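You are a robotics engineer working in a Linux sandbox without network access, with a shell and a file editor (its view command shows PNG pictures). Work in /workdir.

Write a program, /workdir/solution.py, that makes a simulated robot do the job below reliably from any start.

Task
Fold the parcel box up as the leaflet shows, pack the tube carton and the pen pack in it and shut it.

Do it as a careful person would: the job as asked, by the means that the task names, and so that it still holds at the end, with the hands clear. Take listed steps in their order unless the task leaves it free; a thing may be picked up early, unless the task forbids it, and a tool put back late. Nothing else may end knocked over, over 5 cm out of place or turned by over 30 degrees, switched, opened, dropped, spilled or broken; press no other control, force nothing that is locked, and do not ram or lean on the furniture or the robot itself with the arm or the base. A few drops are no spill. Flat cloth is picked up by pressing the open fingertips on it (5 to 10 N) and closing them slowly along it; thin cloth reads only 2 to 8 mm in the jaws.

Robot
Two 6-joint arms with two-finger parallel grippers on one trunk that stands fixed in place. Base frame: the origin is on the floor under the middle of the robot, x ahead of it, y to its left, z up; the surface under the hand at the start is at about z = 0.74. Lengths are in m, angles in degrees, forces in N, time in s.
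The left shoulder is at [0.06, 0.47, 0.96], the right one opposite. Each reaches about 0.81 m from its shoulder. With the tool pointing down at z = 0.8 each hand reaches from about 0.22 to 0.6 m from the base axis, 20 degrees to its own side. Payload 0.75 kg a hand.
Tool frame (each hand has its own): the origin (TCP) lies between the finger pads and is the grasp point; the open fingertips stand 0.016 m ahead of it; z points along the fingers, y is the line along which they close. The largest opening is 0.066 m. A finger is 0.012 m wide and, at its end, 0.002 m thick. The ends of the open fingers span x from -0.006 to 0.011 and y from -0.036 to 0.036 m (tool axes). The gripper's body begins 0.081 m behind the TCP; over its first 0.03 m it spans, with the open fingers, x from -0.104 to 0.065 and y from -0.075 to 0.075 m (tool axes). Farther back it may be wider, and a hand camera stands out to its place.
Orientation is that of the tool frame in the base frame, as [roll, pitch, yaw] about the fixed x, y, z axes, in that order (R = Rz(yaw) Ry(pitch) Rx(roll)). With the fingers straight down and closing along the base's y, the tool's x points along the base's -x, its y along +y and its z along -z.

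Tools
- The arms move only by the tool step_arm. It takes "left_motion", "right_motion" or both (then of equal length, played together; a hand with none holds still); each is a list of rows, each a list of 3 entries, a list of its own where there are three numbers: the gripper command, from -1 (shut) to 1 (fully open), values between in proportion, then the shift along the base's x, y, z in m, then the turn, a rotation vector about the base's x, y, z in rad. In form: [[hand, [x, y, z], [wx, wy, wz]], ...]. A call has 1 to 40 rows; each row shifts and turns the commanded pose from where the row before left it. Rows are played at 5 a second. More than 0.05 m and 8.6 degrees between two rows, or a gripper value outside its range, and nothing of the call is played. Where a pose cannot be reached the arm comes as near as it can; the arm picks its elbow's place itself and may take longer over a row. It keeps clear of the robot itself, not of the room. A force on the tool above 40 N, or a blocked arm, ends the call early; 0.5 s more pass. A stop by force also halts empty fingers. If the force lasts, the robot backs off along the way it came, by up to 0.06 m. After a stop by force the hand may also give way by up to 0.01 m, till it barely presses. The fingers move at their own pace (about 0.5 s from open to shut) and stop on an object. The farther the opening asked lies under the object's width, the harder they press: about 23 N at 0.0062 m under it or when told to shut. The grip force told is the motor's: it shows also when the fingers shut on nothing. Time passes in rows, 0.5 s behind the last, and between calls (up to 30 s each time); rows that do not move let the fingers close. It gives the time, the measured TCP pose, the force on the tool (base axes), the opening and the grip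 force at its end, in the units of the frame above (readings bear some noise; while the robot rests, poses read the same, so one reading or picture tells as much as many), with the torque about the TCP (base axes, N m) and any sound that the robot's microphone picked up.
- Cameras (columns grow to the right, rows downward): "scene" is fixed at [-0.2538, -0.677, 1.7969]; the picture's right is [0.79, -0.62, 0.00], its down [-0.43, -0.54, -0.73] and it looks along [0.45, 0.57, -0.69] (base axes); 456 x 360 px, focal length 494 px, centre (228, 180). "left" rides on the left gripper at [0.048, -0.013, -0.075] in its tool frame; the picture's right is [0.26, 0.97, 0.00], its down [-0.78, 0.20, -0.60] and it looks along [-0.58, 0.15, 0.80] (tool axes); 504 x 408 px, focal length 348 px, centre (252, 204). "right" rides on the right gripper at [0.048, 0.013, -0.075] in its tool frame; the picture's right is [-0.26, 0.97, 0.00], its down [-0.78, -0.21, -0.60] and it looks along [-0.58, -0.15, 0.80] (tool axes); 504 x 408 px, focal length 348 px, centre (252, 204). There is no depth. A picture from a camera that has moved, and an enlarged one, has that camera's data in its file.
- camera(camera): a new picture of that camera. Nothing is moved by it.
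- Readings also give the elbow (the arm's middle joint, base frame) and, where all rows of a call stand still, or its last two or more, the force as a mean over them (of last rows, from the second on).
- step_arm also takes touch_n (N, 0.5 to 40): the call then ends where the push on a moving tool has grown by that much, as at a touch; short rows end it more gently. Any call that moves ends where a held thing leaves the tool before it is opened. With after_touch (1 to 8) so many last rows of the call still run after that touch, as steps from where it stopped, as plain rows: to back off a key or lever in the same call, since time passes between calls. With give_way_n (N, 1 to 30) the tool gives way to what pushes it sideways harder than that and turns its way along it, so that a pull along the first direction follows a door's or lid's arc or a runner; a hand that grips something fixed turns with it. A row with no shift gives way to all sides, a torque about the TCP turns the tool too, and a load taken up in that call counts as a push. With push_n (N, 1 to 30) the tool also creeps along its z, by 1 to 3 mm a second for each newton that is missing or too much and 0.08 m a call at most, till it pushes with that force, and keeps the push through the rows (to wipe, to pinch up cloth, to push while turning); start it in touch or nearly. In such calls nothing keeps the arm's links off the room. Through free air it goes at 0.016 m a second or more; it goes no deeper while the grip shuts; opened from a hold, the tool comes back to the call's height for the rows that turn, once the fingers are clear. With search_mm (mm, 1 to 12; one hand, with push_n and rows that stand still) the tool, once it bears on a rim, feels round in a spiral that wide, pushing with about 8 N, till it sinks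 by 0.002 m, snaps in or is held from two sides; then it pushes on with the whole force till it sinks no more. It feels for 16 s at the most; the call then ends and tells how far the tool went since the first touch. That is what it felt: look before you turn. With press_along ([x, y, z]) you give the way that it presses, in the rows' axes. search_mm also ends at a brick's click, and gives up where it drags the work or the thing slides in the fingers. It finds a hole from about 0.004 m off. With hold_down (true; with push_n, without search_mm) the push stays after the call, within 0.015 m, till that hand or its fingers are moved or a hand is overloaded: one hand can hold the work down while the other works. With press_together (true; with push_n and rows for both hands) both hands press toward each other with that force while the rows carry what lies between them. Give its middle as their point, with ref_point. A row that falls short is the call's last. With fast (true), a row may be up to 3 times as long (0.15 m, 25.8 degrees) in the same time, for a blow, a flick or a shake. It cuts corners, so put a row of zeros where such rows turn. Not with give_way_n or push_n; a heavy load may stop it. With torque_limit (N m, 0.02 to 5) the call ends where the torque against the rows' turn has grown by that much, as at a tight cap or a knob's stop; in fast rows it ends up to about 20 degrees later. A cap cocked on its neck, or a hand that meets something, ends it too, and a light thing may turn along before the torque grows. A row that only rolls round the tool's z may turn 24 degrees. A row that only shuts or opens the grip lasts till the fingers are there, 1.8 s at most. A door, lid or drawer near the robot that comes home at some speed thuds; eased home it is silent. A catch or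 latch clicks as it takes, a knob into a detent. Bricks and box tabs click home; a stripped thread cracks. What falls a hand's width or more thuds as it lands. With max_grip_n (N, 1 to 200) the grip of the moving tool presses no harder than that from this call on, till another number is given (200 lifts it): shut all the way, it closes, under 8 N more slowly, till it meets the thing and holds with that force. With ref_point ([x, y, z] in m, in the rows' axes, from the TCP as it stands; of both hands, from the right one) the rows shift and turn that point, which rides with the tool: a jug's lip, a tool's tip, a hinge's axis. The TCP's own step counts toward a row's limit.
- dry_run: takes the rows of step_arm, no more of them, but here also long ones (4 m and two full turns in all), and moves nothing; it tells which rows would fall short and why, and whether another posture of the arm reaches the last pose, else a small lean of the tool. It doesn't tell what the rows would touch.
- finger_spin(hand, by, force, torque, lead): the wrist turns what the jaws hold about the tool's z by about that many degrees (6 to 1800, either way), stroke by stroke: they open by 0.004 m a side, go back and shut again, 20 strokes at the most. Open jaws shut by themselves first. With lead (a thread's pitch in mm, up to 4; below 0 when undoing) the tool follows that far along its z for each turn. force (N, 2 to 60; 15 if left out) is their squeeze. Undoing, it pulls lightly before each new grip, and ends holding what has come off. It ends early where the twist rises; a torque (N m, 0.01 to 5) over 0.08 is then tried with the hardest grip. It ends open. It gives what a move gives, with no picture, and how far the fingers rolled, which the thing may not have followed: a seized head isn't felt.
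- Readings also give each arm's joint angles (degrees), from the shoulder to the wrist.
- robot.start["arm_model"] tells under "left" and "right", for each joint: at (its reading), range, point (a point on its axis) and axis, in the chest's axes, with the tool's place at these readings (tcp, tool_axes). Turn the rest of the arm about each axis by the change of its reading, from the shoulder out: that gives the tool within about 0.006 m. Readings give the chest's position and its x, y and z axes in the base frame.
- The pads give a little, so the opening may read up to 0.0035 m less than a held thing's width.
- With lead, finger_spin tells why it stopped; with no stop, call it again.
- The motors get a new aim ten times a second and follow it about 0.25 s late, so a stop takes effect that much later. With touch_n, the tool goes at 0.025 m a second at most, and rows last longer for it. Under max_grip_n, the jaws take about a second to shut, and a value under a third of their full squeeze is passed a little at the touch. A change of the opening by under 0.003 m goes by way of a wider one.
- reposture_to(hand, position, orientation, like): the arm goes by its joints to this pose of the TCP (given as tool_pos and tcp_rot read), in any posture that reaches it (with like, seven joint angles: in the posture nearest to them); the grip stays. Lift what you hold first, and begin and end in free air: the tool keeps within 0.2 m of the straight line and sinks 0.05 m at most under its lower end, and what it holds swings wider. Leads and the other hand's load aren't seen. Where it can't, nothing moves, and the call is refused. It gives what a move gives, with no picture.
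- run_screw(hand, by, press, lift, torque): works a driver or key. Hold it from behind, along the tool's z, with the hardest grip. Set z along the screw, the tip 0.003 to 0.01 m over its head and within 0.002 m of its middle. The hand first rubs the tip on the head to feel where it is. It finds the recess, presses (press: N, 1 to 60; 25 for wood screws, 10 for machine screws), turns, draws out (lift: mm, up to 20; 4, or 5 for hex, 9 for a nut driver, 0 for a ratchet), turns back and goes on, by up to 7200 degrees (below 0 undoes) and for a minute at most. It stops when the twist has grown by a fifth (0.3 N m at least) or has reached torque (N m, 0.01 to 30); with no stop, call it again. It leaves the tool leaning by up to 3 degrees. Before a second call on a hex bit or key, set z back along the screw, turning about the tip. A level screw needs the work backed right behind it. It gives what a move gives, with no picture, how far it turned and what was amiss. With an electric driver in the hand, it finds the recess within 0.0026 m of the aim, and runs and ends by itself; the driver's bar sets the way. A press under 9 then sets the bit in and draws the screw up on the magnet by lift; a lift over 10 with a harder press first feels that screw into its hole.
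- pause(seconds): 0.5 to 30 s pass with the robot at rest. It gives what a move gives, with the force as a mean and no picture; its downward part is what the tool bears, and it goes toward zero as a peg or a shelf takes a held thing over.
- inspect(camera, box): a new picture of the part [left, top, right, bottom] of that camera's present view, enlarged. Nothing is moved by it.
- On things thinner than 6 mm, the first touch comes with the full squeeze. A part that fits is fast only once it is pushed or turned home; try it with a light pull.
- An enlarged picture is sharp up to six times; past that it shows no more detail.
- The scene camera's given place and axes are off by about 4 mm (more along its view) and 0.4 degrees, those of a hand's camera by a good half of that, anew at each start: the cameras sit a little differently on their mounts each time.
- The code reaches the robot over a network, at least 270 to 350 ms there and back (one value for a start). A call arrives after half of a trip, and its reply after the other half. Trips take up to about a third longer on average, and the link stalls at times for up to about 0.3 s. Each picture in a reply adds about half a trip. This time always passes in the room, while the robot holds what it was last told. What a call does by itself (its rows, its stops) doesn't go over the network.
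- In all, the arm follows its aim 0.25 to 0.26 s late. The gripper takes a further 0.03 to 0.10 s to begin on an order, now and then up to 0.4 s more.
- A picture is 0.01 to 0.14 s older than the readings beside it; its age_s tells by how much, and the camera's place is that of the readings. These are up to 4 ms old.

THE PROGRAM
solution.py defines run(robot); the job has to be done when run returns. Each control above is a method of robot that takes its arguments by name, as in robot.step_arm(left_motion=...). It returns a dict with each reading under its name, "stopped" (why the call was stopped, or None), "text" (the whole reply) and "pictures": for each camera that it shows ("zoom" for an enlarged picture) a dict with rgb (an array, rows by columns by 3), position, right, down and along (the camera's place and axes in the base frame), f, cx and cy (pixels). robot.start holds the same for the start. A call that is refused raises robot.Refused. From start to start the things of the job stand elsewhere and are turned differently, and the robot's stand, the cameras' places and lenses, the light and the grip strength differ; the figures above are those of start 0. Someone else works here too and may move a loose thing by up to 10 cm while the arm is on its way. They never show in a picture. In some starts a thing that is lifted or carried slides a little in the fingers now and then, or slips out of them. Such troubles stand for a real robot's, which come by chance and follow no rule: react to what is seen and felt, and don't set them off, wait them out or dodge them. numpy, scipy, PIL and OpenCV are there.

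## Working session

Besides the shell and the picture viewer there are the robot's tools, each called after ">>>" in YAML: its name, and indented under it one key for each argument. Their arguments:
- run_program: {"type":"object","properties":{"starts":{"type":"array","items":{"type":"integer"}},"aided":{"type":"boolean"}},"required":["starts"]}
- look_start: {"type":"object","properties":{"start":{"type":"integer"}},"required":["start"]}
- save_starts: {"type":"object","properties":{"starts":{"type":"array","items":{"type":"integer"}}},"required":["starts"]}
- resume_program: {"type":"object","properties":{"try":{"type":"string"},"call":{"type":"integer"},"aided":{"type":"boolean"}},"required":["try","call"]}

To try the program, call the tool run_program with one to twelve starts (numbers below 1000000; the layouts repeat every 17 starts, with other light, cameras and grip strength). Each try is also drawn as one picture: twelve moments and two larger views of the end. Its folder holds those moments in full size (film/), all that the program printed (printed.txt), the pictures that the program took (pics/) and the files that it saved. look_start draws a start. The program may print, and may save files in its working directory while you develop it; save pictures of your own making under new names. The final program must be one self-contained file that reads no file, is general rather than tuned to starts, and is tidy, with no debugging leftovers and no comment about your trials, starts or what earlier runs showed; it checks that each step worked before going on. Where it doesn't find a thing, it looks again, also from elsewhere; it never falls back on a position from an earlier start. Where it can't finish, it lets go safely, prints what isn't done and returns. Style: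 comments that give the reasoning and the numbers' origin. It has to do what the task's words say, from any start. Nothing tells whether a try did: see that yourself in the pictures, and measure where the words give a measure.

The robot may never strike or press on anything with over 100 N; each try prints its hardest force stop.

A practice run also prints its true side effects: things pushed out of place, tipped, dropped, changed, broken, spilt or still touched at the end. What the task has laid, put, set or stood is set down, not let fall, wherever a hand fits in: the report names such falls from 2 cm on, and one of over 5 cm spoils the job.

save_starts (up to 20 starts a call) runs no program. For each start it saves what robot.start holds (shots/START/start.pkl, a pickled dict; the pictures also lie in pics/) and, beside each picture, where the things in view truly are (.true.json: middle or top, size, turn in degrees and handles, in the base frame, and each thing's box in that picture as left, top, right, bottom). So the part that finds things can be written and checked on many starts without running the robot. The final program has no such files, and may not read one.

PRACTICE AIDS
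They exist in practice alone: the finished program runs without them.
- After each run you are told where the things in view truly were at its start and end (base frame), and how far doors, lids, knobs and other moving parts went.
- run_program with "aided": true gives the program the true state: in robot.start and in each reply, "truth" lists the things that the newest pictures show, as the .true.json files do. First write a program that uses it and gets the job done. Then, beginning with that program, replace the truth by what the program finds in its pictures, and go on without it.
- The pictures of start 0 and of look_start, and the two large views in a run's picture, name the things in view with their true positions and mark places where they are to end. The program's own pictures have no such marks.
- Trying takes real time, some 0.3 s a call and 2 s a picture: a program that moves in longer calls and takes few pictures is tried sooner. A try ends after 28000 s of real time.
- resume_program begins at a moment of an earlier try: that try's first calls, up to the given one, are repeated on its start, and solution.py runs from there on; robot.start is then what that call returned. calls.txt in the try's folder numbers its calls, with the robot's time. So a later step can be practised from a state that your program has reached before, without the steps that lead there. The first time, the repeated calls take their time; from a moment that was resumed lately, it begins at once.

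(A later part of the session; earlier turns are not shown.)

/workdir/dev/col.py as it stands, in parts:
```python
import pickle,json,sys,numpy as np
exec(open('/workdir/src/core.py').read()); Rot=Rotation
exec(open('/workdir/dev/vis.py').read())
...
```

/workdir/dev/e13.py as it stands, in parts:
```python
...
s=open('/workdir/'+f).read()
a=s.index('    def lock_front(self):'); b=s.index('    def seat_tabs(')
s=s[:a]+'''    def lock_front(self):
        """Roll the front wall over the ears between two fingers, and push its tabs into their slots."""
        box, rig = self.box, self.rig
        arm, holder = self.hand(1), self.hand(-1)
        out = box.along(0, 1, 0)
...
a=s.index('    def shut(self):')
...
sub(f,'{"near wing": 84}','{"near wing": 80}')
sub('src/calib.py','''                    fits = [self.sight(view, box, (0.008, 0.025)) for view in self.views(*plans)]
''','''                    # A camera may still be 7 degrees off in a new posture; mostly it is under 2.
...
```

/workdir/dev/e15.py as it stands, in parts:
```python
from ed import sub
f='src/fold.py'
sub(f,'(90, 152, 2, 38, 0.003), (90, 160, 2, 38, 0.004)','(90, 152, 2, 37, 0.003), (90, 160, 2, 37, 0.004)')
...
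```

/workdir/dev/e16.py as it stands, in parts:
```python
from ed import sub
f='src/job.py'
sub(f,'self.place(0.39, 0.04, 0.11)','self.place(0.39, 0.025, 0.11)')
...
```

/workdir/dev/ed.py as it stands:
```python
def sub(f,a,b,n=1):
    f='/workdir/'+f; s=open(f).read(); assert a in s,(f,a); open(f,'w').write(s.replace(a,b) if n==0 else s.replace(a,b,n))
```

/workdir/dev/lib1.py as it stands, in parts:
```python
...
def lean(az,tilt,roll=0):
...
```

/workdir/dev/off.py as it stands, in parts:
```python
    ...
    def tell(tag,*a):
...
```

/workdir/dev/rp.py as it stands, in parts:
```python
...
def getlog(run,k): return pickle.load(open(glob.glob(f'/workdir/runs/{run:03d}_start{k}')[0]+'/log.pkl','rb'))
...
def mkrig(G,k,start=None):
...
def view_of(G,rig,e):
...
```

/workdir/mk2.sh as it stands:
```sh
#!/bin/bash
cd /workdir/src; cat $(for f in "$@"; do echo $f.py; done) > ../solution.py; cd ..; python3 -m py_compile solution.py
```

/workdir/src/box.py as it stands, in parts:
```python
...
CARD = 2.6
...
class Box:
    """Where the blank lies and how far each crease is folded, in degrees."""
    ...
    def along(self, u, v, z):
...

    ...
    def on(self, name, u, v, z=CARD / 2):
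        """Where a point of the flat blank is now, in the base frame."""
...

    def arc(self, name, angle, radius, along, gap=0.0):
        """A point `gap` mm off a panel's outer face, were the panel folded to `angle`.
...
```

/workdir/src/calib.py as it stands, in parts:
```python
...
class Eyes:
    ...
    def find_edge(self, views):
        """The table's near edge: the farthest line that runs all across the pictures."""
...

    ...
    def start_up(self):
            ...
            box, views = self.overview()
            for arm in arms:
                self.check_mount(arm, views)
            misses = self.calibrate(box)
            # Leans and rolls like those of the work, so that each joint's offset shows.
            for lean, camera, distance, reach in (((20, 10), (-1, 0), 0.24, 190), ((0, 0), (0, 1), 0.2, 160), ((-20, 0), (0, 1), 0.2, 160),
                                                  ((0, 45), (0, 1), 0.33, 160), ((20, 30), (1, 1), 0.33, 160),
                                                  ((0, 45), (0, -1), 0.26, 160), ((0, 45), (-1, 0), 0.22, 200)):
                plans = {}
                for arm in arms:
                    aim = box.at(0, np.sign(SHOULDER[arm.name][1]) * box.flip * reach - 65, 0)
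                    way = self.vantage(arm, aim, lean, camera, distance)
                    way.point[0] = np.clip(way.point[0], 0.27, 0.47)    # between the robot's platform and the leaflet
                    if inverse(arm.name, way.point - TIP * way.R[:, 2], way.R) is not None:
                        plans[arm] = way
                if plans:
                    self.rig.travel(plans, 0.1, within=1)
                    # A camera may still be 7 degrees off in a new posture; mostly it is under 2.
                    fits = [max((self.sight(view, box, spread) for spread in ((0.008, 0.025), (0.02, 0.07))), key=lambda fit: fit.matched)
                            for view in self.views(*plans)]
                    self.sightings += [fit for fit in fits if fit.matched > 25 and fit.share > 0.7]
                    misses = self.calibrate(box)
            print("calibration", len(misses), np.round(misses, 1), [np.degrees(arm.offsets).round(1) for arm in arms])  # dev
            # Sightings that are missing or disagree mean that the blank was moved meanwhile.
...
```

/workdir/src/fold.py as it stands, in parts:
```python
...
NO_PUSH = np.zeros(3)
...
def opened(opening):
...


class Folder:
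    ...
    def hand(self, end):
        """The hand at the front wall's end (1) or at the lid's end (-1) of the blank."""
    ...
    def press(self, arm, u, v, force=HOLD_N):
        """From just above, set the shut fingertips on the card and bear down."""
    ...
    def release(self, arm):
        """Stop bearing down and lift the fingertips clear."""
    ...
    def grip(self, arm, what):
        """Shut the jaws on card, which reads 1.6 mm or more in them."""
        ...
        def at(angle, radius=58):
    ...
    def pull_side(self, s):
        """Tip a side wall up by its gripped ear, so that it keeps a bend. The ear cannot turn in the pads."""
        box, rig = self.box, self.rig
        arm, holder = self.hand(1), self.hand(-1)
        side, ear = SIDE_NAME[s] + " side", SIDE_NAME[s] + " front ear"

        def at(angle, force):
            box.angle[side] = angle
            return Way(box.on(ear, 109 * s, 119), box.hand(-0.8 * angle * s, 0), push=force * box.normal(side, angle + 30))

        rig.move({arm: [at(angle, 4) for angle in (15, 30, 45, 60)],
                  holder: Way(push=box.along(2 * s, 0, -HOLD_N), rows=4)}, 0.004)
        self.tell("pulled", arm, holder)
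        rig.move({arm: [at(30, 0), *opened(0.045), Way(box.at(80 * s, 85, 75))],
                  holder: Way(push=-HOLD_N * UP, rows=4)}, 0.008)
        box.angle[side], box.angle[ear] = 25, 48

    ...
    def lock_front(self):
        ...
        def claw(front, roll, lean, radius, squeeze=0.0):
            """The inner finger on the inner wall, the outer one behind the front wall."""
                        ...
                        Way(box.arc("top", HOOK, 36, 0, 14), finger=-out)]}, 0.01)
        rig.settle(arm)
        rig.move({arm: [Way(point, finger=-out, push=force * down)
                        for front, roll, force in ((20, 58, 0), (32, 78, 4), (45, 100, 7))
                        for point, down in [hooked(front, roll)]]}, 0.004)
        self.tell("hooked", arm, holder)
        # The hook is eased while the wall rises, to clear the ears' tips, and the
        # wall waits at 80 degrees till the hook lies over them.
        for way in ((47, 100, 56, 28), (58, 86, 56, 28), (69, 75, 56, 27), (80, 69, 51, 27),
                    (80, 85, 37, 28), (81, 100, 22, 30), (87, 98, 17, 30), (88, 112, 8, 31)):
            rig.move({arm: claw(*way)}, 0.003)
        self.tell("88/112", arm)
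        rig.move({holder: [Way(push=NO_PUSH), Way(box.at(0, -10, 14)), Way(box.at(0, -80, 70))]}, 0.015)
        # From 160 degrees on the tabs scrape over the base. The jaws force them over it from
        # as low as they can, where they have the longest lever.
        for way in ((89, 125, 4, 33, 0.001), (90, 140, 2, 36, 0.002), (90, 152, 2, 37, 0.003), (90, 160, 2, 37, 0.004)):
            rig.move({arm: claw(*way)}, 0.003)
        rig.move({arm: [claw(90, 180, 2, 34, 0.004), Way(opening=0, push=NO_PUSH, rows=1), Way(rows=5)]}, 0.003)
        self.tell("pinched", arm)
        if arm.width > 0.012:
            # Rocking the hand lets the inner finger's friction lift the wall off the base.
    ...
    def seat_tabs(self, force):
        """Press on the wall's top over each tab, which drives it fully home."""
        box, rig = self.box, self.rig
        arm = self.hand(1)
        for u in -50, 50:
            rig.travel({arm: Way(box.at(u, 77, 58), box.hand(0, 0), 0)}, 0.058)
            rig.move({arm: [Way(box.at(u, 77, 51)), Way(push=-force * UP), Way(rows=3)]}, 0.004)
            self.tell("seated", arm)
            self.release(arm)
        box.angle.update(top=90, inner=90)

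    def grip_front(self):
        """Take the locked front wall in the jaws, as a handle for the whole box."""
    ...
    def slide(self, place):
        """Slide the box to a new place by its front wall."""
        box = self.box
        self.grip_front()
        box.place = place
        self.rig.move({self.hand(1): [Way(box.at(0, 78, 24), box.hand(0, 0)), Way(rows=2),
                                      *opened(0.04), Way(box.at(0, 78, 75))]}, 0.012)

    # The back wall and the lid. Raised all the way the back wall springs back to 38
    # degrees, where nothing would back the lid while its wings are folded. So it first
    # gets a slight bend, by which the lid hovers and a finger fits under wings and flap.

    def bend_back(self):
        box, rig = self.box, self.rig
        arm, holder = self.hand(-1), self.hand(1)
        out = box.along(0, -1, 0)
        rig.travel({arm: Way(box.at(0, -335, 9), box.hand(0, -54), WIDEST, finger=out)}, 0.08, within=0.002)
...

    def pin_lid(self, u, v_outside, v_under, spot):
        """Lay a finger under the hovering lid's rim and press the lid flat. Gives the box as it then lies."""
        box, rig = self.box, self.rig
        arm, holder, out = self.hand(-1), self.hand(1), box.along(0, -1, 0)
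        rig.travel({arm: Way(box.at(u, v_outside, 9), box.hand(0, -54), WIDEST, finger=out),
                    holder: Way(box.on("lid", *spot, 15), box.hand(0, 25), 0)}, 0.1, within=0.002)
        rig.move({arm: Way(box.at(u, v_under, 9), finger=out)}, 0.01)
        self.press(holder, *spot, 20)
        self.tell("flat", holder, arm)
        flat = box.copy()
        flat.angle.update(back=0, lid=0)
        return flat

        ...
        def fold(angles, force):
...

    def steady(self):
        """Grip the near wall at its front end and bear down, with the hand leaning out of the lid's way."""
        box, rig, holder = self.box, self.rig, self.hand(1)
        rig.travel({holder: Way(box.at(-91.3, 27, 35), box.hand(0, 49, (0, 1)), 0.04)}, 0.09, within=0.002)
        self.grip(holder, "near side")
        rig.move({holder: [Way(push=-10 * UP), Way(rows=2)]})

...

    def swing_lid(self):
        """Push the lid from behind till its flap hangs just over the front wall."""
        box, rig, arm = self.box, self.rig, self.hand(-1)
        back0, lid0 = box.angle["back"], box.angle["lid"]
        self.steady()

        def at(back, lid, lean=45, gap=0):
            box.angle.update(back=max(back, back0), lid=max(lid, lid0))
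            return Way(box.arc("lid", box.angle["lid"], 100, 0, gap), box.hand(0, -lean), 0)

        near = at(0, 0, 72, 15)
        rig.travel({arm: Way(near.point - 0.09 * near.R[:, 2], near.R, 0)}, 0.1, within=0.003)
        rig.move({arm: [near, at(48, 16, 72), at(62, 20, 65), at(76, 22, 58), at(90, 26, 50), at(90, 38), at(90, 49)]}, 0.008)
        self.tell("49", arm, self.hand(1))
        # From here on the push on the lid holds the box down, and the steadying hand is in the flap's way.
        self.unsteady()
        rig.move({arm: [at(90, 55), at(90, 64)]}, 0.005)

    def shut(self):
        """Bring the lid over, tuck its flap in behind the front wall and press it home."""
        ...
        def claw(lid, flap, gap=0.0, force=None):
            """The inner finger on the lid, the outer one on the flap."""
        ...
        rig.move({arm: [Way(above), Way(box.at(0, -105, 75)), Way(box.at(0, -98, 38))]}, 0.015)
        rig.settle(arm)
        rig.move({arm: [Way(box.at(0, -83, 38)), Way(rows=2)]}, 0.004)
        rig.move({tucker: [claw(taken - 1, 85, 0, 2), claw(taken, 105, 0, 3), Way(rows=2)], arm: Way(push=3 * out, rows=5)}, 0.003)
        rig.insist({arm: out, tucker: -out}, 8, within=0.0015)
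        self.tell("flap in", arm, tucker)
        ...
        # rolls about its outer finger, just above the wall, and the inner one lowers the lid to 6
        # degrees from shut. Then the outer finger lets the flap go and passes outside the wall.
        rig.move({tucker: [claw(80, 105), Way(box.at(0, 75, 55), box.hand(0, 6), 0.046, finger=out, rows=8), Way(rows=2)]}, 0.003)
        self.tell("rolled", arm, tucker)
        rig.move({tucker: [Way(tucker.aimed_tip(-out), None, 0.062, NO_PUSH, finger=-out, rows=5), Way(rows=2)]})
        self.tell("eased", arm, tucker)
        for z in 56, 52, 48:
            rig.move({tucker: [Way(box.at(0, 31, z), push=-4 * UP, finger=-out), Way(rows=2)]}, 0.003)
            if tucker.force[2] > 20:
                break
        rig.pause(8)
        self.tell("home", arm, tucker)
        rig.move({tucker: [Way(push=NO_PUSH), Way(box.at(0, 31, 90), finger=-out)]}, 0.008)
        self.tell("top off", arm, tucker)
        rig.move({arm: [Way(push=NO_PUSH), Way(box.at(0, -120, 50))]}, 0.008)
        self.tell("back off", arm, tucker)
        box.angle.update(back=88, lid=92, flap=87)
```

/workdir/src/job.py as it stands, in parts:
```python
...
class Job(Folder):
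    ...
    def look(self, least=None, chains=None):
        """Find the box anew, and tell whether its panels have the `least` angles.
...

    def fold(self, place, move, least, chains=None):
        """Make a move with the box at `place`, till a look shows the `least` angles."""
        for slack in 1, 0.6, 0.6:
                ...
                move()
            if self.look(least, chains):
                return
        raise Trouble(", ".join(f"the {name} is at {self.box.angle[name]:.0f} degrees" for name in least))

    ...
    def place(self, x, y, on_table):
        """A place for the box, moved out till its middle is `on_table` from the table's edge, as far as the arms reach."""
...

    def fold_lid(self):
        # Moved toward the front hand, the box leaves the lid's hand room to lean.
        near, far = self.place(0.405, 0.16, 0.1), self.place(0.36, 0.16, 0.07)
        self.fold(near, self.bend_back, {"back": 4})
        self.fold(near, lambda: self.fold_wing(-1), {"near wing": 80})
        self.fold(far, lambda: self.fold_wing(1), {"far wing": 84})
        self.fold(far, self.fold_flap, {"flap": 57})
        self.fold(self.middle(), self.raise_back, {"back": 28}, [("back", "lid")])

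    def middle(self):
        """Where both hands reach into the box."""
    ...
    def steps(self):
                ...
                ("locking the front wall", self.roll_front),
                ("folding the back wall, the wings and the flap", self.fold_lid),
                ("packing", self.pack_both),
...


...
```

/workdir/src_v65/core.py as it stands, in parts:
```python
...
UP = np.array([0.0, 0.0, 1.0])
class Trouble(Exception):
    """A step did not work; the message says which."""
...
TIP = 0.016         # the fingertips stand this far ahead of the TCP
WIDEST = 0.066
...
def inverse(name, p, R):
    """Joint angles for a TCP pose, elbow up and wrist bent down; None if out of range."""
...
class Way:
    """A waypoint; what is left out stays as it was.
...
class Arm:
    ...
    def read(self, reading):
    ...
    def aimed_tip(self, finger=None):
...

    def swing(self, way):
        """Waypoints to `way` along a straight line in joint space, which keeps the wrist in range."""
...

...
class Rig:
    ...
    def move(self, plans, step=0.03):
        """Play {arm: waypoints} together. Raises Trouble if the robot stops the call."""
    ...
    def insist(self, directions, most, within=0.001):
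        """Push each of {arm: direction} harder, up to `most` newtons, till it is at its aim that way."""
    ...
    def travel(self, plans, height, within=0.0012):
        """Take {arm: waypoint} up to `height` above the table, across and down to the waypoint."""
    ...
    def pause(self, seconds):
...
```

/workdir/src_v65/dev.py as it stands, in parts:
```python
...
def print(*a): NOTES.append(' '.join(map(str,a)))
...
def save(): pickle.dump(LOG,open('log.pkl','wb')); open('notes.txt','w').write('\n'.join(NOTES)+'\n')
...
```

View /workdir/shots/3/pics/000_scene.png

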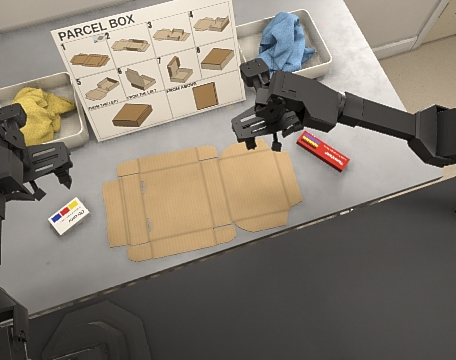

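```bash
cd /workdir; cp -r src src_v68; python3 - <<'E'
import sys; sys.path.insert(0,'dev')
from ed import sub
# drag in legs
sub('src/fold.py','''        plans = {}
        for arm, v in spots.items():
            path = np.array([Box(*each).at(0, v, CARD + 3) for each in np.linspace(box.place, place, rows + 1)])
            plans[arm] = [Way(point, push=3.5 * step / max(np.linalg.norm(step), 0.001) - 8 * UP, rows=1)
                          for point, step in zip(path[1:], np.diff(path, axis=0))]
            plans[arm] += [Way(rows=2), Way(push=NO_PUSH, rows=3), Way(path[-1] + 0.02 * UP, rows=2)]
        rig.move(plans)
''','''        for done in range(0, rows, 6):
            plans = {}
            for arm, v in spots.items():
                # An arm that stretches out sags and digs in, so the load is set anew every 5 cm.
                load = np.clip(0.6 * (12.5 - arm.force[2]) - arm.push[2], 0, 9)
                path = np.array([Box(*each).at(0, v, CARD + 3) for each in np.linspace(box.place, place, rows + 1)[done:done + 7]])
                plans[arm] = [Way(point, push=3.5 * step / max(np.linalg.norm(step), 0.001) - load * UP, rows=1)
                              for point, step in zip(path[1:], np.diff(path, axis=0))]
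            rig.move(plans)
            self.tell("dragged", *spots)
        rig.move({arm: [Way(push=NO_PUSH, rows=3), Way(arm.aimed_tip() + 0.02 * UP, rows=2)] for arm in spots})
''')
# pull side within the wrist's range
sub('src/fold.py','''        rig.move({arm: [at(angle, 4) for angle in (15, 30, 45, 60)],''','''        # Far out on the table the wrist does not bend all the way.
        rig.move({arm: [way for way in (at(angle, 4) for angle in (15, 30, 45, 52, 60)) if arm.can_take(way)],''')
sub('src/core.py','''    def swing(self, way):''','''    def can_take(self, way):
        return inverse(self.name, way.point - TIP * way.R[:, 2], way.R) is not None

    def swing(self, way):''')
sub('src/calib.py','if inverse(arm.name, way.point - TIP * way.R[:, 2], way.R) is not None:','if arm.can_take(way):')
# lock abort
sub('src/fold.py','''        for way in ((47, 100, 56, 28), (58, 86, 56, 28), (69, 75, 56, 27), (80, 69, 51, 27),
                    (80, 85, 37, 28), (81, 100, 22, 30), (87, 98, 17, 30), (88, 112, 8, 31)):
            rig.move({arm: claw(*way)}, 0.003)
        self.tell("88/112", arm)
''','''        path = ((47, 100, 56, 28), (58, 86, 56, 28), (69, 75, 56, 27), (80, 69, 51, 27),
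                (80, 85, 37, 28), (81, 100, 22, 30), (87, 98, 17, 30), (88, 112, 8, 31))
        for way in path:
            rig.move({arm: claw(*way)}, 0.003)
        self.tell("88/112", arm)
        if arm.force[2] > 21.5:
            # Sliding past the ears takes up to 19 N. The bend that the wall keeps helps the next try.
            rig.move({arm: [claw(*way) for way in path[-2:1:-1]]}, 0.006)
            raise Trouble("the inner wall sits on the ears")
''')
# seat
sub('src/fold.py','''        """Press on the wall's top over each tab, which drives it fully home."""''','''        """Press on the inner wall's top edge over each tab, which drives it fully home."""''')
sub('src/fold.py','''        for u in -50, 50:
            rig.travel({arm: Way(box.at(u, 77, 58), box.hand(0, 0), 0)}, 0.058)
            rig.move({arm: [Way(box.at(u, 77, 51)), Way(push=-force * UP), Way(rows=3)]}, 0.004)''','''        # The fingertips lie across the edge, at v = 74, and reach from 2 mm behind their origin to 8 mm ahead of it.
        for u in -50, 50:
            rig.travel({arm: Way(box.at(u, 71, 58), box.hand(0, 0, (0, 1)), 0)}, 0.058)
            rig.move({arm: [Way(box.at(u, 71, 51)), Way(push=-force * UP), Way(rows=3)]}, 0.004)''')
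# shut
sub('src/fold.py','''        # degrees from shut. Then the outer finger lets the flap go and passes outside the wall.''','''        # degrees from shut. Then the outer finger lets the flap go and rises clear of the wall.''')
sub('src/fold.py','''        rig.move({tucker: [Way(tucker.aimed_tip(-out), None, 0.062, NO_PUSH, finger=-out, rows=5), Way(rows=2)]})
        self.tell("eased", arm, tucker)
        for z in 56, 52, 48:
            rig.move({tucker: [Way(box.at(0, 31, z), push=-4 * UP, finger=-out), Way(rows=2)]}, 0.003)
            if tucker.force[2] > 20:
                break
        rig.pause(8)
        self.tell("home", arm, tucker)
        rig.move({tucker: [Way(push=NO_PUSH), Way(box.at(0, 31, 90), finger=-out)]}, 0.008)
        self.tell("top off", arm, tucker)
        rig.move({arm: [Way(push=NO_PUSH), Way(box.at(0, -120, 50))]}, 0.008)
''','''        rig.move({tucker: [Way(tucker.aimed_tip(-out), box.hand(0, -9), 0.062, NO_PUSH, finger=-out, rows=6), Way(rows=2)],
                  arm: Way(push=NO_PUSH, rows=4)})
        self.tell("eased", arm, tucker)
        # The level lid's top is at z = 48.8; it comes back up by about 2 degrees, which is 4 mm here.
        rig.move({tucker: [Way(box.at(0, 31, 45), finger=-out), Way(rows=2)]}, 0.003)
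        rig.insist({tucker: -UP}, 14)
        rig.pause(8)
        self.tell("home", arm, tucker)
        rig.move({tucker: [Way(push=NO_PUSH), Way(box.at(0, 31, 90), finger=-out)], arm: [Way(rows=5), Way(box.at(0, -120, 50))]}, 0.008)
''')
E
cd dev; cat > e1.py <<'E'
from rp import *
import glob,re
G=load(['core','box','sight','calib','fold','job','dev'])
for d in sorted(glob.glob('/workdir/runs/06[58]_start*'),key=lambda d:int(d.split('start')[1])%17):
    run,k=map(int,re.findall(r'(\d+)_start(\d+)',d)[0])
    L=getlog(run,k); rig=mkrig(G,k); lk=next((e for e in L if e['call']=='look'),None)
    if not lk: continue
    for n,c in lk['cal'].items(): a=rig.arms[n]; a.offsets,a.mount,a.grey=c
    V=[view_of(G,rig,e) for e in [e for e in L if 'pic' in e][:4]]
    E=G['Eyes'](rig); E.find_edge(V); xs=np.arange(0.12,0.36,0.0025); s=G['lines_across'](V,xs,np.arange(-.45,.45,.005))
    print(run,k,k%17,round(lk['edge'],4),round(E.edge,4),'peak',s[abs(xs-E.edge)<.008].max().round(2),'beyond',s[xs>E.edge+.012].max().round(2))
E
python3 e1.py; python3 t.py "[(.45,.12,80,.303,0,0,0),(.45,.12,80,.303,.008,.01,.08),(.45,.12,80,.303,.008,-.01,-.08),(.45,.12,80,.303,.008,.01,-.08),(.45,.12,80,.303,.008,-.01,.08),(.35,-.1,-100,.18,-.008,-.01,-.08),(.35,-.1,-100,.18,-.008,.01,.08),(.35,.1,100,.18,-.008,-.01,.08),(.35,.1,100,.18,-.008,.01,-.08)]" q 2>&1 | cut -c1-200
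```

```text
65 0 0 0.175 0.1775 peak 0.38 beyond 0.19
68 18 1 0.2475 0.255 peak 1.27 beyond 0.06
68 19 2 0.185 0.2 peak 0.72 beyond 0.07
65 2 2 0.185 0.165 peak 1.95 beyond 0.29
68 3 3 0.165 0.2 peak 1.16 beyond 0.06
65 4 4 0.175 0.1825 peak 0.4 beyond 0.21
68 21 4 0.1775 0.1875 peak 0.35 beyond 0.22
65 5 5 0.175 0.25 peak 0.61 beyond 0.05
68 23 6 0.165 0.26 peak 1.17 beyond 0.06
68 24 7 0.1975 0.185 peak 0.63 beyond 0.24
65 7 7 0.2025 0.1925 peak 0.38 beyond 0.22
65 8 8 0.2375 0.26 peak 1.08 beyond 0.06
65 9 9 0.3125 0.3025 peak 0.77 beyond 0.04
68 26 9 0.3175 0.3025 peak 1.19 beyond 0.05
65 10 10 0.18 0.1825 peak 0.34 beyond 0.18
65 11 11 0.2025 0.2075 peak 0.67 beyond 0.06
65 12 12 0.1875 0.2075 peak 0.73 beyond 0.07
68 29 12 0.165 0.2075 peak 0.82 beyond 0.07
68 30 13 0.2525 0.26 peak 0.99 beyond 0.06
68 31 14 0.1725 0.2 peak 0.45 beyond 0.12
65 15 15 0.1925 0.21 peak 0.46 beyond 0.08
68 32 15 0.185 0.2075 peak 0.83 beyond 0.08
68 33 16 0.165 0.2025 peak 0.42 beyond 0.16
0.45 0.12 80 0.303 0 0 0
0.45 0.12 80 0.303 0.008 0.01 0.08
0.45 0.12 80 0.303 0.008 -0.01 -0.08
0.45 0.12 80 0.303 0.008 0.01 -0.08
0.45 0.12 80 0.303 0.008 -0.01 0.08
0.35 -0.1 -100 0.18 -0.008 -0.01 -0.08
0.35 -0.1 -100 0.18 -0.008 0.01 0.08
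0.35 0.1 100 0.18 -0.008 -0.01 0.08
0.35 0.1 100 0.18 -0.008 0.01 -0.08
```

```bash
cd /workdir; ./mk2.sh core box sight calib fold job dev x1; ls pics | head -30; ls pics | wc -l; ls dev; ls runs | head -8; ls runs/001*/pics runs/002*/pics | head -30
```

```text
0
c1.py
c2.py
c3.py
c4.py
c5.py
c6.py
c7.py
col.py
design.py
e1.py
e10.py
e11.py
e12.py
e13.py
e14.py
e15.py
e16.py
e2.py
e3.py
e4.py
e5.py
e6.py
e7.py
e8.py
e9.py
ed.py
f1.py
fr.py
fz.py
g1.py
i1.py
i2.py
k1.py
k2.py
k3.py
k4.py
k5.py
kin.py
kin2.py
l1.py
l2.py
l3.py
l4.py
l5.py
l6.py
l7.py
l8.py
lg.py
lib0.py
lib1.py
lk.py
mkres.py
mont.py
mot.py
off.py
rect.py
rp.py
t.py
top.py
vis.py
x1.py
z.py
002_start3
003_start3
004_start7
005_start1
006_start1
007_start1
007_start13
007_start2
runs/002_start3/pics:
000_left.json
000_left.png
000_right.json
000_right.png
000_scene.json
000_scene.png
001_scene.json
001_scene.png
002_zoom.json
002_zoom.png
003_zoom.json
003_zoom.png
004_zoom.json
004_zoom.png
005_zoom.json
005_zoom.png
006_zoom.json
006_zoom.png
007_zoom.json
007_zoom.pngls: cannot access 'runs/001*/pics': No such file or directory
```

```bash
cd /workdir; python3 - <<'E'
from PIL import Image
import glob
fs=sorted(glob.glob('runs/002_start3/pics/*zoom.png'))
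print([(f,Image.open(f).size) for f in fs])
ims=[Image.open(f).convert('RGB') for f in fs]
W=1500; x=y=h=0; M=Image.new('RGB',(W,1300))
for im in ims:
    if x+im.width>W: x=0;y+=h;h=0
    M.paste(im,(x,y)); x+=im.width; h=max(h,im.height)
M.crop((0,0,W,min(1300,y+h))).save('m.png')
E
```

```text
[('runs/002_start3/pics/002_zoom.png', (456, 360)), ('runs/002_start3/pics/003_zoom.png', (456, 360)), ('runs/002_start3/pics/004_zoom.png', (456, 360)), ('runs/002_start3/pics/005_zoom.png', (456, 360)), ('runs/002_start3/pics/006_zoom.png', (456, 360)), ('runs/002_start3/pics/007_zoom.png', (456, 360))]
```

View /workdir/m.png

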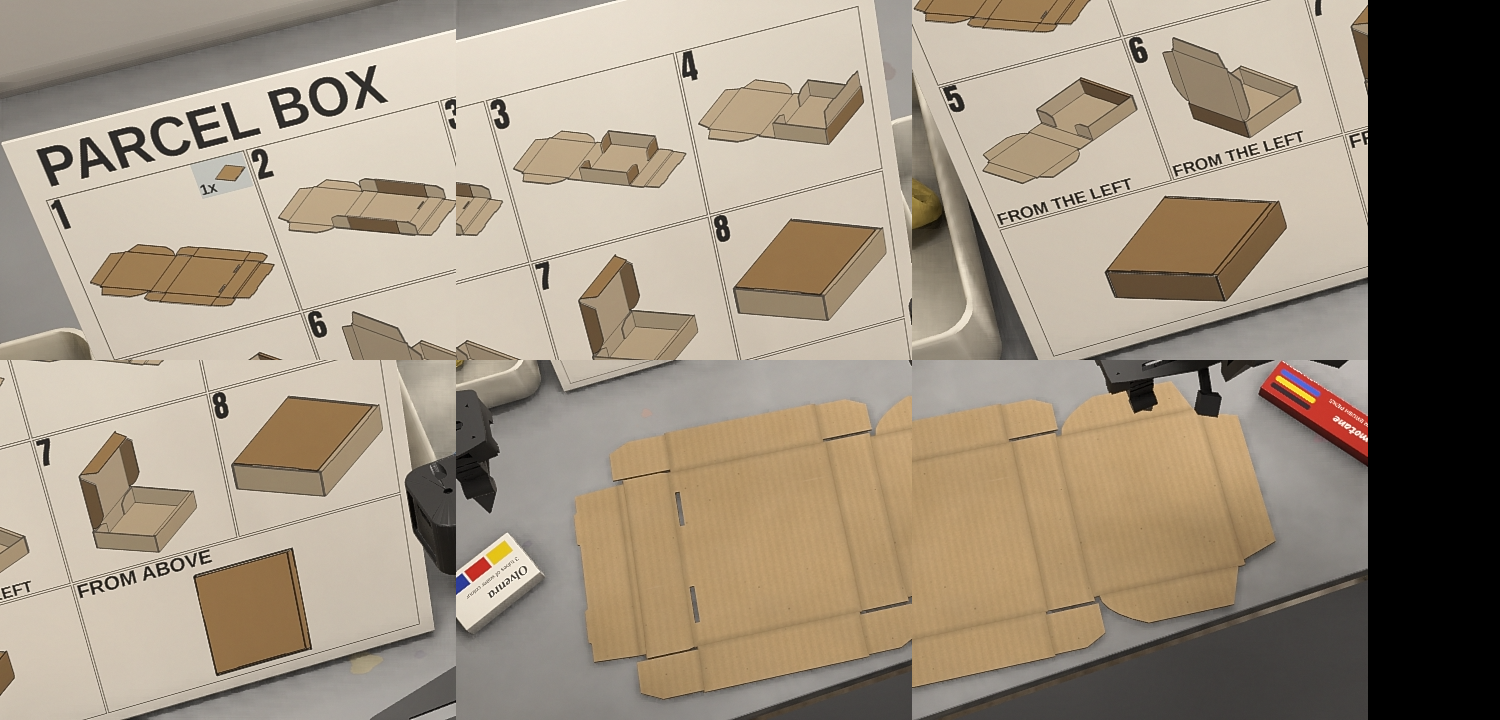

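```bash
cd /workdir; python3 - <<'E'
import sys,re; sys.path.insert(0,'dev')
from ed import sub
s=open('src/fold.py').read()
a=s.index("    # The back wall and the lid. Raised"); b=s.index("    def pin_lid(")
c=s.index("    def steady(self):"); d=s.index("    def swing_lid(self):")
new='''    # The back wall and the lid. The back ears keep the wall from being folded past square,
    # so it springs back to 38 degrees and stands only once the lid is shut.

    def steady(self):
        """Grip the near wall at its front end and bear down, with the hand leaning out of the lid's way."""
        box, rig, holder = self.box, self.rig, self.hand(1)
        rig.travel({holder: Way(box.at(-91.3, 27, 35), box.hand(0, 49, (0, 1)), 0.04)}, 0.09, within=0.002)
        self.grip(holder, "near side")
        rig.move({holder: [Way(push=-10 * UP), Way(rows=2)]})

    def unsteady(self):
        self.rig.move({self.hand(1): [Way(push=NO_PUSH), *opened(0.025), Way(self.box.at(-91.3, 120, 100))]}, 0.015)

    def raise_back(self):
        """Lift the lid till the back wall stands square, and let it down to where the wall springs back."""
        box, rig = self.box, self.rig
        arm, holder, out = self.hand(-1), self.hand(1), box.along(0, -1, 0)
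        # The flap has to stay between the open fingers, and reaches farther while it is flat.
        height, radius = (9, 150) if box.angle["flap"] < 30 else (35, 128)
        rig.travel({arm: Way(box.at(0, -335, height), box.hand(0, -54), WIDEST, finger=out)}, 0.1, within=0.002)
        under = Way(box.at(0, -293, 9), finger=out)
        if box.angle["back"] < 4:
            # Tilted by 6 degrees, the box lifts the flap's end off the table.
            self.grip_front()
            rig.move({holder: [Way(box.at(0, 81, 25), box.hand(0, 6), rows=4), Way(rows=2)]})
            rig.move({arm: under}, 0.008)
            rig.move({holder: [Way(box.at(0, 78, 24), box.hand(0, 0), rows=3), *opened(0.04)]})
        self.steady()
        rig.move({arm: [under, Way(box.at(0, -132 - radius, 10), finger=out)]}, 0.01)

        def at(back, lid, gap=0):
            box.angle.update(back=back, lid=lid)
            return Way(box.arc("lid", lid, radius, 0, gap), finger=out)

        rig.move({arm: [at(*way) for way in ((15, 8), (30, 20), (45, 25), (60, 25), (75, 25), (90, 25))] + [Way(rows=3)]}, 0.012)
        self.tell("back up", arm, holder)
        rig.move({arm: [at(75, 15), at(55, 10), at(38, 8, 15),
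                        Way(at(38, 8, 15).point + 0.06 * out + 0.045 * UP, finger=out)]}, 0.015)
        self.unsteady()

    def lay_back(self):
        """Press the lid down again, for the table has to back it while its wings and flap are folded.

        It then hovers, so that a finger fits under them.
        """
        box, rig = self.box, self.rig
        arm, holder = self.hand(-1), self.hand(1)
        raised = np.array([box.angle["back"], box.angle["lid"]])

        def at(part, gap):
            box.angle["back"], box.angle["lid"] = part * raised
            return Way(box.on("lid", 0, -163, CARD + gap), box.hand(0, 10), 0)

        rig.travel({arm: at(1, 20), holder: Way(box.at(0, 25, 18), box.hand(0, 15), 0)}, 0.21, within=0.003)
        self.press(holder, 0, 25, 13)
        rig.move({arm: [at(part, 2) for part in (1, 0.7, 0.4, 0.15)]}, 0.006)
        self.press(arm, 0, -163, 14)
        self.tell("laid", arm, holder)
        rig.pause(20)
        rig.move({arm: [Way(push=NO_PUSH), Way(box.at(0, -160, 60))]}, 0.008)
        self.tell("up again", arm, holder)
        self.release(holder)
        box.angle.update(back=11, lid=2)

'''
s=s[:a]+new+s[b:c]+s[d:]
open('src/fold.py','w').write(s)
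sub('src/job.py','''    def fold_lid(self):
        # Moved toward the front hand, the box leaves the lid's hand room to lean.
        near, far = self.place(0.405, 0.16, 0.1), self.place(0.36, 0.16, 0.07)
        self.fold(near, self.bend_back, {"back": 4})
''','''    def lift_lid(self, y):
        # Moved toward the front hand, the box leaves the lid's hand room to lean.
        self.fold(self.place(0.39, y, 0.11), self.raise_back, {"back": 28}, [("back", "lid")])

    def fold_lid(self):
        near, far = self.place(0.405, 0.16, 0.1), self.place(0.36, 0.16, 0.07)
        self.fold(self.place(0.39, 0.07, 0.11), self.lay_back, {"back": 4}, [("back", "lid")], most=20)
''')
sub('src/job.py','''        self.fold(self.middle(), self.raise_back, {"back": 28}, [("back", "lid")])
''','''        self.lift_lid(0.025)
''')
sub('src/job.py','''                ("folding the back wall, the wings and the flap", self.fold_lid),''','''                ("raising the back wall", lambda: self.lift_lid(0.07)),
                ("folding the wings and the flap", self.fold_lid),''')
sub('src/job.py','''    def fold(self, place, move, least, chains=None):
        """Make a move with the box at `place`, till a look shows the `least` angles."""''','''    def fold(self, place, move, least, chains=None, most=180):
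        """Make a move with the box at `place`, till a look shows the `least` angles and none of them over `most`."""''')
sub('src/job.py','''            if self.look(least, chains):
                return''','''            if self.look(least, chains) and max(self.box.angle[name] for name in least) <= most:
                return''')
E
cd dev; python3 t.py "[(.40,.12,80,.2,0,0,0)]" tv 2>&1 | tail -62 | cut -c1-260;  python3 t.py "[(.45,.12,80,.303,.008,.01,.08),(.45,.12,80,.303,.008,-.01,-.08),(.45,.12,80,.303,.008,.01,-.08),(.45,.12,80,.303,.008,-.01,.08),(.35,-.1,-100,.18,-.008,-.01,-.08),(.35,-.1,-100,.18,-.008,.01,.08),(.35,.1,100,.18,-.008,-.01,.08),(.35,.1,100,.18,-.008,.01,-.08)]" q 2>&1 | cut -c1-200
```

```text
   look          t=567 gap=212 low=164 reach=0.501 qm=40 q4=62 plat=174 y=0.000..0.000 {}
     back up     t=608 gap=80 low=26 reach=0.506 qm=23 q4=35 plat=42 y=-0.332..0.170 {'L front': (0, 0), 'L top': (0, 24), 'L inner': (0, 4), 'L near side': (0, 0), 'R lid': (0, 0), 'R flap': (2, 0)}
raising th back  t=617 gap=86 low=42 reach=0.498 qm=23 q4=37 plat=42 y=0.000..0.000 {'L top': (3, 44), 'L inner': (4, 44), 'L near side': (0, 0), 'R flap': (0, 12), 'R lid': (2, 0)}
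   look          t=622 gap=326 low=132 reach=0.437 qm=38 q4=43 plat=90 y=0.000..0.000 {}
     laid        t=637 gap=8 low=63 reach=0.585 qm=17 q4=39 plat=144 y=-0.099..0.111 {'R lid': (0, 4)}
     up again    t=660 gap=40 low=63 reach=0.535 qm=18 q4=69 plat=144 y=-0.099..0.111 {'R lid': (0, 4)}
folding th back  t=662 gap=44 low=63 reach=0.459 qm=29 q4=39 plat=144 y=0.090..0.111 {}
   look          t=669 gap=44 low=100 reach=0.566 qm=25 q4=44 plat=149 y=0.000..0.000 {}
folding th       t=680 gap=258 low=88 reach=0.469 qm=32 q4=46 plat=146 y=0.126..0.260 {'L front': (0, 4), 'L top': (0, 24), 'L inner': (0, 4)}
   look          t=687 gap=212 low=164 reach=0.496 qm=47 q4=57 plat=186 y=0.000..0.000 {}
     flat        t=700 gap=29 low=26 reach=0.523 qm=17 q4=39 plat=36 y=-0.197..-0.017 {'L lid': (0, 20)}
     105         t=703 gap=22 low=28 reach=0.523 qm=17 q4=39 plat=39 y=-0.149..-0.017 {'L lid': (0, 20), 'R flap': (0, 40), 'R near wing': (0, 28), 'R lid': (0, 28)}
       insisted  t=705 gap=23 low=36 reach=0.343 qm=36 q4=40 plat=68 y=-0.088..-0.017 {'L lid': (0, 20), 'R lid': (0, 28), 'R flap': (1, 36), 'R near wing': (0, 28)}
     shut        t=708 gap=28 low=20 reach=0.338 qm=36 q4=29 plat=28 y=-0.207..-0.017 {'L lid': (0, 20), 'R lid': (0, 32), 'R flap': (0, 40), 'R near wing': (0, 28)}
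     115         t=712 gap=29 low=21 reach=0.523 qm=17 q4=32 plat=31 y=-0.207..-0.017 {'L lid': (0, 20), 'R near wing': (0, 8), 'R flap': (0, 60), 'R lid': (0, 8)}
       insisted  t=714 gap=29 low=38 reach=0.351 qm=37 q4=32 plat=73 y=-0.084..-0.017 {'L lid': (0, 20), 'R lid': (0, 8), 'R flap': (0, 60), 'R near wing': (0, 8)}
     156         t=716 gap=25 low=28 reach=0.523 qm=17 q4=32 plat=76 y=-0.113..-0.017 {'L lid': (0, 20), 'R lid': (0, 20), 'R flap': (0, 44), 'R near wing': (0, 32)}
       insisted  t=717 gap=25 low=28 reach=0.367 qm=33 q4=33 plat=91 y=-0.113..-0.017 {'L lid': (0, 20), 'R lid': (0, 20), 'R flap': (0, 44), 'R near wing': (3, 36)}
folding th near wing t=728 gap=26 low=32 reach=0.523 qm=17 q4=32 plat=52 y=-0.101..-0.017 {'L lid': (0, 0), 'R lid': (0, 16), 'R flap': (0, 56), 'R near wing': (0, 0)}
   look          t=735 gap=92 low=107 reach=0.546 qm=25 q4=36 plat=79 y=0.000..0.000 {}
folding th       t=746 gap=258 low=88 reach=0.424 qm=38 q4=41 plat=116 y=0.216..0.260 {'L front': (0, 4), 'L top': (0, 24), 'L inner': (0, 4), 'L far front ear': (0, 8)}
   look          t=752 gap=212 low=164 reach=0.482 qm=52 q4=54 plat=150 y=0.000..0.000 {}
     flat        t=764 gap=29 low=26 reach=0.539 qm=15 q4=43 plat=149 y=-0.197..-0.017 {'L lid': (0, 20)}
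     105         t=768 gap=13 low=28 reach=0.538 qm=15 q4=43 plat=149 y=-0.149..-0.017 {'L lid': (0, 20), 'R flap': (0, 40), 'R far wing': (0, 28), 'R lid': (0, 28)}
       insisted  t=769 gap=17 low=36 reach=0.454 qm=24 q4=45 plat=149 y=-0.088..-0.017 {'L lid': (0, 20), 'R lid': (0, 28), 'R flap': (1, 36), 'R far wing': (0, 28)}
     shut        t=773 gap=19 low=20 reach=0.499 qm=17 q4=43 plat=149 y=-0.207..-0.017 {'L lid': (0, 20), 'R lid': (0, 32), 'R flap': (0, 40), 'R far wing': (0, 28)}
     115         t=777 gap=29 low=21 reach=0.538 qm=15 q4=40 plat=149 y=-0.207..-0.017 {'L lid': (0, 20), 'R far wing': (0, 8), 'R flap': (0, 60), 'R lid': (0, 8)}
       insisted  t=778 gap=29 low=38 reach=0.454 qm=25 q4=40 plat=149 y=-0.084..-0.017 {'L lid': (0, 20), 'R lid': (0, 8), 'R flap': (0, 60), 'R far wing': (0, 8)}
     156         t=781 gap=25 low=28 reach=0.538 qm=15 q4=38 plat=149 y=-0.113..-0.017 {'L lid': (0, 20), 'R lid': (0, 20), 'R flap': (0, 44), 'R far wing': (0, 32)}
       insisted  t=782 gap=25 low=28 reach=0.439 qm=26 q4=38 plat=149 y=-0.113..-0.017 {'L lid': (0, 20), 'R lid': (0, 20), 'R flap': (0, 44), 'R far wing': (3, 36)}
folding th far wing t=789 gap=26 low=32 reach=0.538 qm=15 q4=39 plat=149 y=-0.101..-0.017 {'L lid': (0, 0), 'R lid': (0, 16), 'R flap': (0, 56), 'R far wing': (0, 0)}
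   look          t=796 gap=92 low=107 reach=0.561 qm=22 q4=48 plat=159 y=0.000..0.000 {}
     flat        t=808 gap=52 low=26 reach=0.520 qm=18 q4=38 plat=114 y=-0.242..-0.020 {'L lid': (0, 20)}
     85          t=811 gap=28 low=27 reach=0.359 qm=34 q4=44 plat=114 y=-0.204..-0.020 {'L lid': (0, 20)}
     over        t=820 gap=34 low=25 reach=0.370 qm=34 q4=35 plat=114 y=-0.268..-0.020 {'L lid': (0, 20), 'R flap': (0, 36), 'R lid': (0, 20)}
folding th flap  t=826 gap=50 low=32 reach=0.520 qm=18 q4=36 plat=114 y=-0.155..-0.020 {'L lid': (0, 0), 'R lid': (2, 16), 'R flap': (0, 0)}
   look          t=833 gap=79 low=107 reach=0.543 qm=26 q4=40 plat=127 y=0.000..0.000 {}
folding th       t=846 gap=137 low=88 reach=0.499 qm=27 q4=41 plat=116 y=0.081..0.260 {'L front': (0, 0), 'L top': (0, 24), 'L inner': (0, 4)}
   look          t=852 gap=142 low=164 reach=0.531 qm=34 q4=67 plat=174 y=0.000..0.000 {}
     back up     t=875 gap=75 low=26 reach=0.464 qm=28 q4=31 plat=42 y=-0.337..-0.232 {'L top': (3, 44), 'L inner': (4, 44), 'L near side': (0, 0), 'R flap': (0, 4), 'R lid': (0, 0)}
folding th back  t=883 gap=82 low=42 reach=0.456 qm=28 q4=33 plat=42 y=0.000..0.000 {'L top': (3, 44), 'L inner': (4, 44), 'L near side': (0, 0), 'R flap': (0, 32), 'R lid': (0, 16)}
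   look          t=888 gap=326 low=132 reach=0.432 qm=42 q4=39 plat=90 y=0.000..0.000 {}
     picked pen  t=904 gap=348 low=69 reach=0.426 qm=44 q4=33 plat=140 y=-0.434..-0.346 {}
     carried pe  t=919 gap=379 low=72 reach=0.585 qm=12 q4=38 plat=144 y=-0.025..-0.007 {}
packing          t=922 gap=398 low=72 reach=0.565 qm=12 q4=68 plat=144 y=-0.048..0.016 {}
   look          t=929 gap=248 low=158 reach=0.585 qm=19 q4=69 plat=169 y=0.000..0.000 {}
     in box 1.0  t=929 gap=999 low=999 reach=0.000 qm=999 q4=999 plat=999 y=0.000..0.000 {}
     picked tub  t=946 gap=348 low=69 reach=0.426 qm=44 q4=33 plat=140 y=0.354..0.441 {}
     carried tu  t=959 gap=376 low=72 reach=0.543 qm=17 q4=37 plat=144 y=0.035..0.053 {}
packing          t=962 gap=378 low=72 reach=0.543 qm=17 q4=63 plat=144 y=0.004..0.084 {'L top': (5, 40), 'L inner': (4, 40)}
   look          t=969 gap=314 low=158 reach=0.573 qm=24 q4=69 plat=167 y=0.000..0.000 {}
     in box 1.0  t=969 gap=999 low=999 reach=0.000 qm=999 q4=999 plat=999 y=0.000..0.000 {}
     49          t=992 gap=78 low=42 reach=0.473 qm=28 q4=31 plat=42 y=0.000..0.000 {'L top': (3, 44), 'L inner': (4, 44), 'L near side': (0, 0), 'R lid': (0, 0)}
     taken       t=1008 gap=29 low=42 reach=0.482 qm=28 q4=33 plat=42 y=0.000..0.000 {'L top': (3, 44), 'L inner': (4, 44), 'L near side': (0, 0), 'R lid': (0, 20), 'L flap': (2, 0), 'L lid': (5, 0)}
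     flap in     t=1016 gap=43 low=49 reach=0.476 qm=31 q4=35 plat=144 y=0.000..0.000 {'L lid': (2, 0), 'L flap': (0, 16), 'R back': (0, 0), 'R lid': (2, 8)}
     rolled      t=1021 gap=79 low=49 reach=0.499 qm=30 q4=39 plat=144 y=0.000..0.000 {'L lid': (0, 12), 'L flap': (0, 12), 'R back': (0, 0), 'R lid': (2, 8)}
     eased       t=1023 gap=60 low=49 reach=0.536 qm=23 q4=35 plat=144 y=0.000..0.000 {'L lid': (0, 12), 'L flap': (0, 0), 'R back': (0, 0), 'R lid': (2, 8)}
     home        t=1034 gap=60 low=49 reach=0.536 qm=22 q4=73 plat=144 y=0.000..0.000 {'L lid': (0, 24), 'R back': (0, 0), 'R lid': (2, 8), 'L flap': (5, 0)}
     back off    t=1036 gap=60 low=49 reach=0.539 qm=22 q4=35 plat=144 y=0.000..0.000 {'L lid': (0, 4), 'L flap': (5, 0), 'R back': (0, 0), 'R lid': (2, 8)}
shutting t back,lid t=1036 gap=999 low=999 reach=0.000 qm=999 q4=999 plat=999 y=0.000..0.000 {}
   look          t=1043 gap=99 low=91 reach=0.566 qm=27 q4=38 plat=151 y=0.000..0.000 {}
park             t=1050 gap=348 low=295 reach=0.426 qm=44 q4=70 plat=163 y=0.000..0.000 {}
0.45 0.12 80 0.303 0.008 0.01 0.08
0.45 0.12 80 0.303 0.008 -0.01 -0.08
0.45 0.12 80 0.303 0.008 0.01 -0.08
0.45 0.12 80 0.303 0.008 -0.01 0.08
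0.35 -0.1 -100 0.18 -0.008 -0.01 -0.08
0.35 -0.1 -100 0.18 -0.008 0.01 0.08
0.35 0.1 100 0.18 -0.008 -0.01 0.08
0.35 0.1 100 0.18 -0.008 0.01 -0.08
```

```bash
cd /workdir; python3 - <<'E'
import sys,re; sys.path.insert(0,'dev')
from ed import sub
sub('src/fold.py','box.on("lid", 0, -163, CARD + gap), box.hand(0, 10), 0)','box.on("lid", 0, -170, CARD + gap), box.hand(0, 5), 0)')
sub('src/fold.py','Way(box.at(0, 25, 18), box.hand(0, 15), 0)}, 0.21','Way(box.at(0, 15, 18), box.hand(0, 25), 0)}, 0.21')
sub('src/fold.py','self.press(holder, 0, 25, 13)','self.press(holder, 0, 15, 13)')
sub('src/fold.py','self.press(arm, 0, -163, 14)','self.press(arm, 0, -170, 14)')
sub('src/fold.py','Way(box.at(0, -160, 60))]}, 0.008)','Way(box.at(0, -170, 60))]}, 0.008)')
sub('src/fold.py','''        self.press(holder, 0, 15, 13)
''','''        self.press(holder, 0, 15, 13)
        self.tell("above", arm, holder)
''')
E
cd dev; python3 t.py "[(.40,.12,80,.2,0,0,0),(.40,-.12,-80,.3,.008,.01,.08)]" tv 2>&1 | grep -A5 -B3 "above" | cut -c1-260; python3 t.py "[(.40,.12,80,.2,0,0,0)]" tv 2>&1 | grep -A2 -B1 "seated" | cut -c1-260; cd ..; ./mk2.sh core box sight calib fold job dev x1
```

```text
     back up     t=608 gap=80 low=26 reach=0.506 qm=23 q4=35 plat=42 y=-0.332..0.170 {'L front': (0, 0), 'L top': (0, 24), 'L inner': (0, 4), 'L near side': (0, 0), 'R lid': (0, 0), 'R flap': (2, 0)}
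raising th back  t=617 gap=86 low=42 reach=0.498 qm=23 q4=37 plat=42 y=0.000..0.000 {'L top': (3, 44), 'L inner': (4, 44), 'L near side': (0, 0), 'R flap': (0, 12), 'R lid': (2, 0)}
   look          t=622 gap=326 low=132 reach=0.437 qm=38 q4=43 plat=90 y=0.000..0.000 {}
     above       t=631 gap=37 low=55 reach=0.577 qm=23 q4=32 plat=144 y=0.083..0.110 {}
     laid        t=637 gap=46 low=55 reach=0.540 qm=22 q4=61 plat=144 y=-0.108..0.110 {'R lid': (0, 4)}
     up again    t=660 gap=67 low=55 reach=0.513 qm=22 q4=61 plat=144 y=-0.108..0.110 {'R lid': (0, 4)}
folding th back  t=662 gap=70 low=55 reach=0.442 qm=30 q4=32 plat=144 y=0.083..0.110 {}
   look          t=668 gap=70 low=92 reach=0.546 qm=30 q4=36 plat=147 y=0.000..0.000 {}
folding th       t=680 gap=258 low=88 reach=0.469 qm=32 q4=46 plat=146 y=0.126..0.260 {'L front': (0, 4), 'L top': (0, 24), 'L inner': (0, 4)}
--
     back up     t=612 gap=80 low=26 reach=0.542 qm=24 q4=33 plat=60 y=-0.180..0.323 {'R front': (0, 4), 'R top': (0, 24), 'R inner': (0, 4), 'R near side': (0, 0), 'L lid': (0, 0), 'L flap': (2, 0)}
raising th back  t=622 gap=86 low=42 reach=0.535 qm=24 q4=35 plat=60 y=0.000..0.000 {'R top': (3, 44), 'R inner': (4, 44), 'R near side': (0, 0), 'L flap': (0, 12), 'L lid': (2, 0)}
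   look          t=627 gap=326 low=132 reach=0.473 qm=38 q4=41 plat=97 y=0.000..0.000 {}
     above       t=635 gap=29 low=55 reach=0.585 qm=14 q4=32 plat=167 y=-0.121..-0.093 {}
     laid        t=641 gap=46 low=55 reach=0.572 qm=15 q4=67 plat=167 y=-0.121..0.098 {'L lid': (0, 4)}
     up again    t=664 gap=67 low=55 reach=0.547 qm=15 q4=67 plat=167 y=-0.121..0.098 {'L lid': (0, 4)}
folding th back  t=666 gap=70 low=55 reach=0.451 qm=29 q4=32 plat=167 y=-0.121..-0.093 {}
   look          t=673 gap=70 low=92 reach=0.578 qm=22 q4=36 plat=170 y=0.000..0.000 {}
folding th       t=684 gap=255 low=88 reach=0.478 qm=30 q4=45 plat=162 y=-0.270..-0.135 {'R front': (0, 0), 'R top': (0, 24), 'R inner': (0, 4)}
   look          t=536 gap=85 low=113 reach=0.516 qm=36 q4=33 plat=132 y=0.000..0.000 {}
     seated      t=542 gap=225 low=115 reach=0.457 qm=36 q4=54 plat=75 y=0.000..0.000 {'L front': (6, 0), 'L top': (3, 0), 'L inner': (4, 0)}
     seated      t=548 gap=224 low=115 reach=0.519 qm=25 q4=54 plat=75 y=0.000..0.000 {'L front': (6, 0), 'L top': (3, 0), 'L inner': (4, 0)}
raising th       t=561 gap=209 low=88 reach=0.523 qm=25 q4=52 plat=116 y=0.076..0.170 {'L front': (0, 0), 'L top': (0, 24), 'L inner': (0, 4)}
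   look          t=567 gap=212 low=164 reach=0.501 qm=40 q4=62 plat=174 y=0.000..0.000 {}
```

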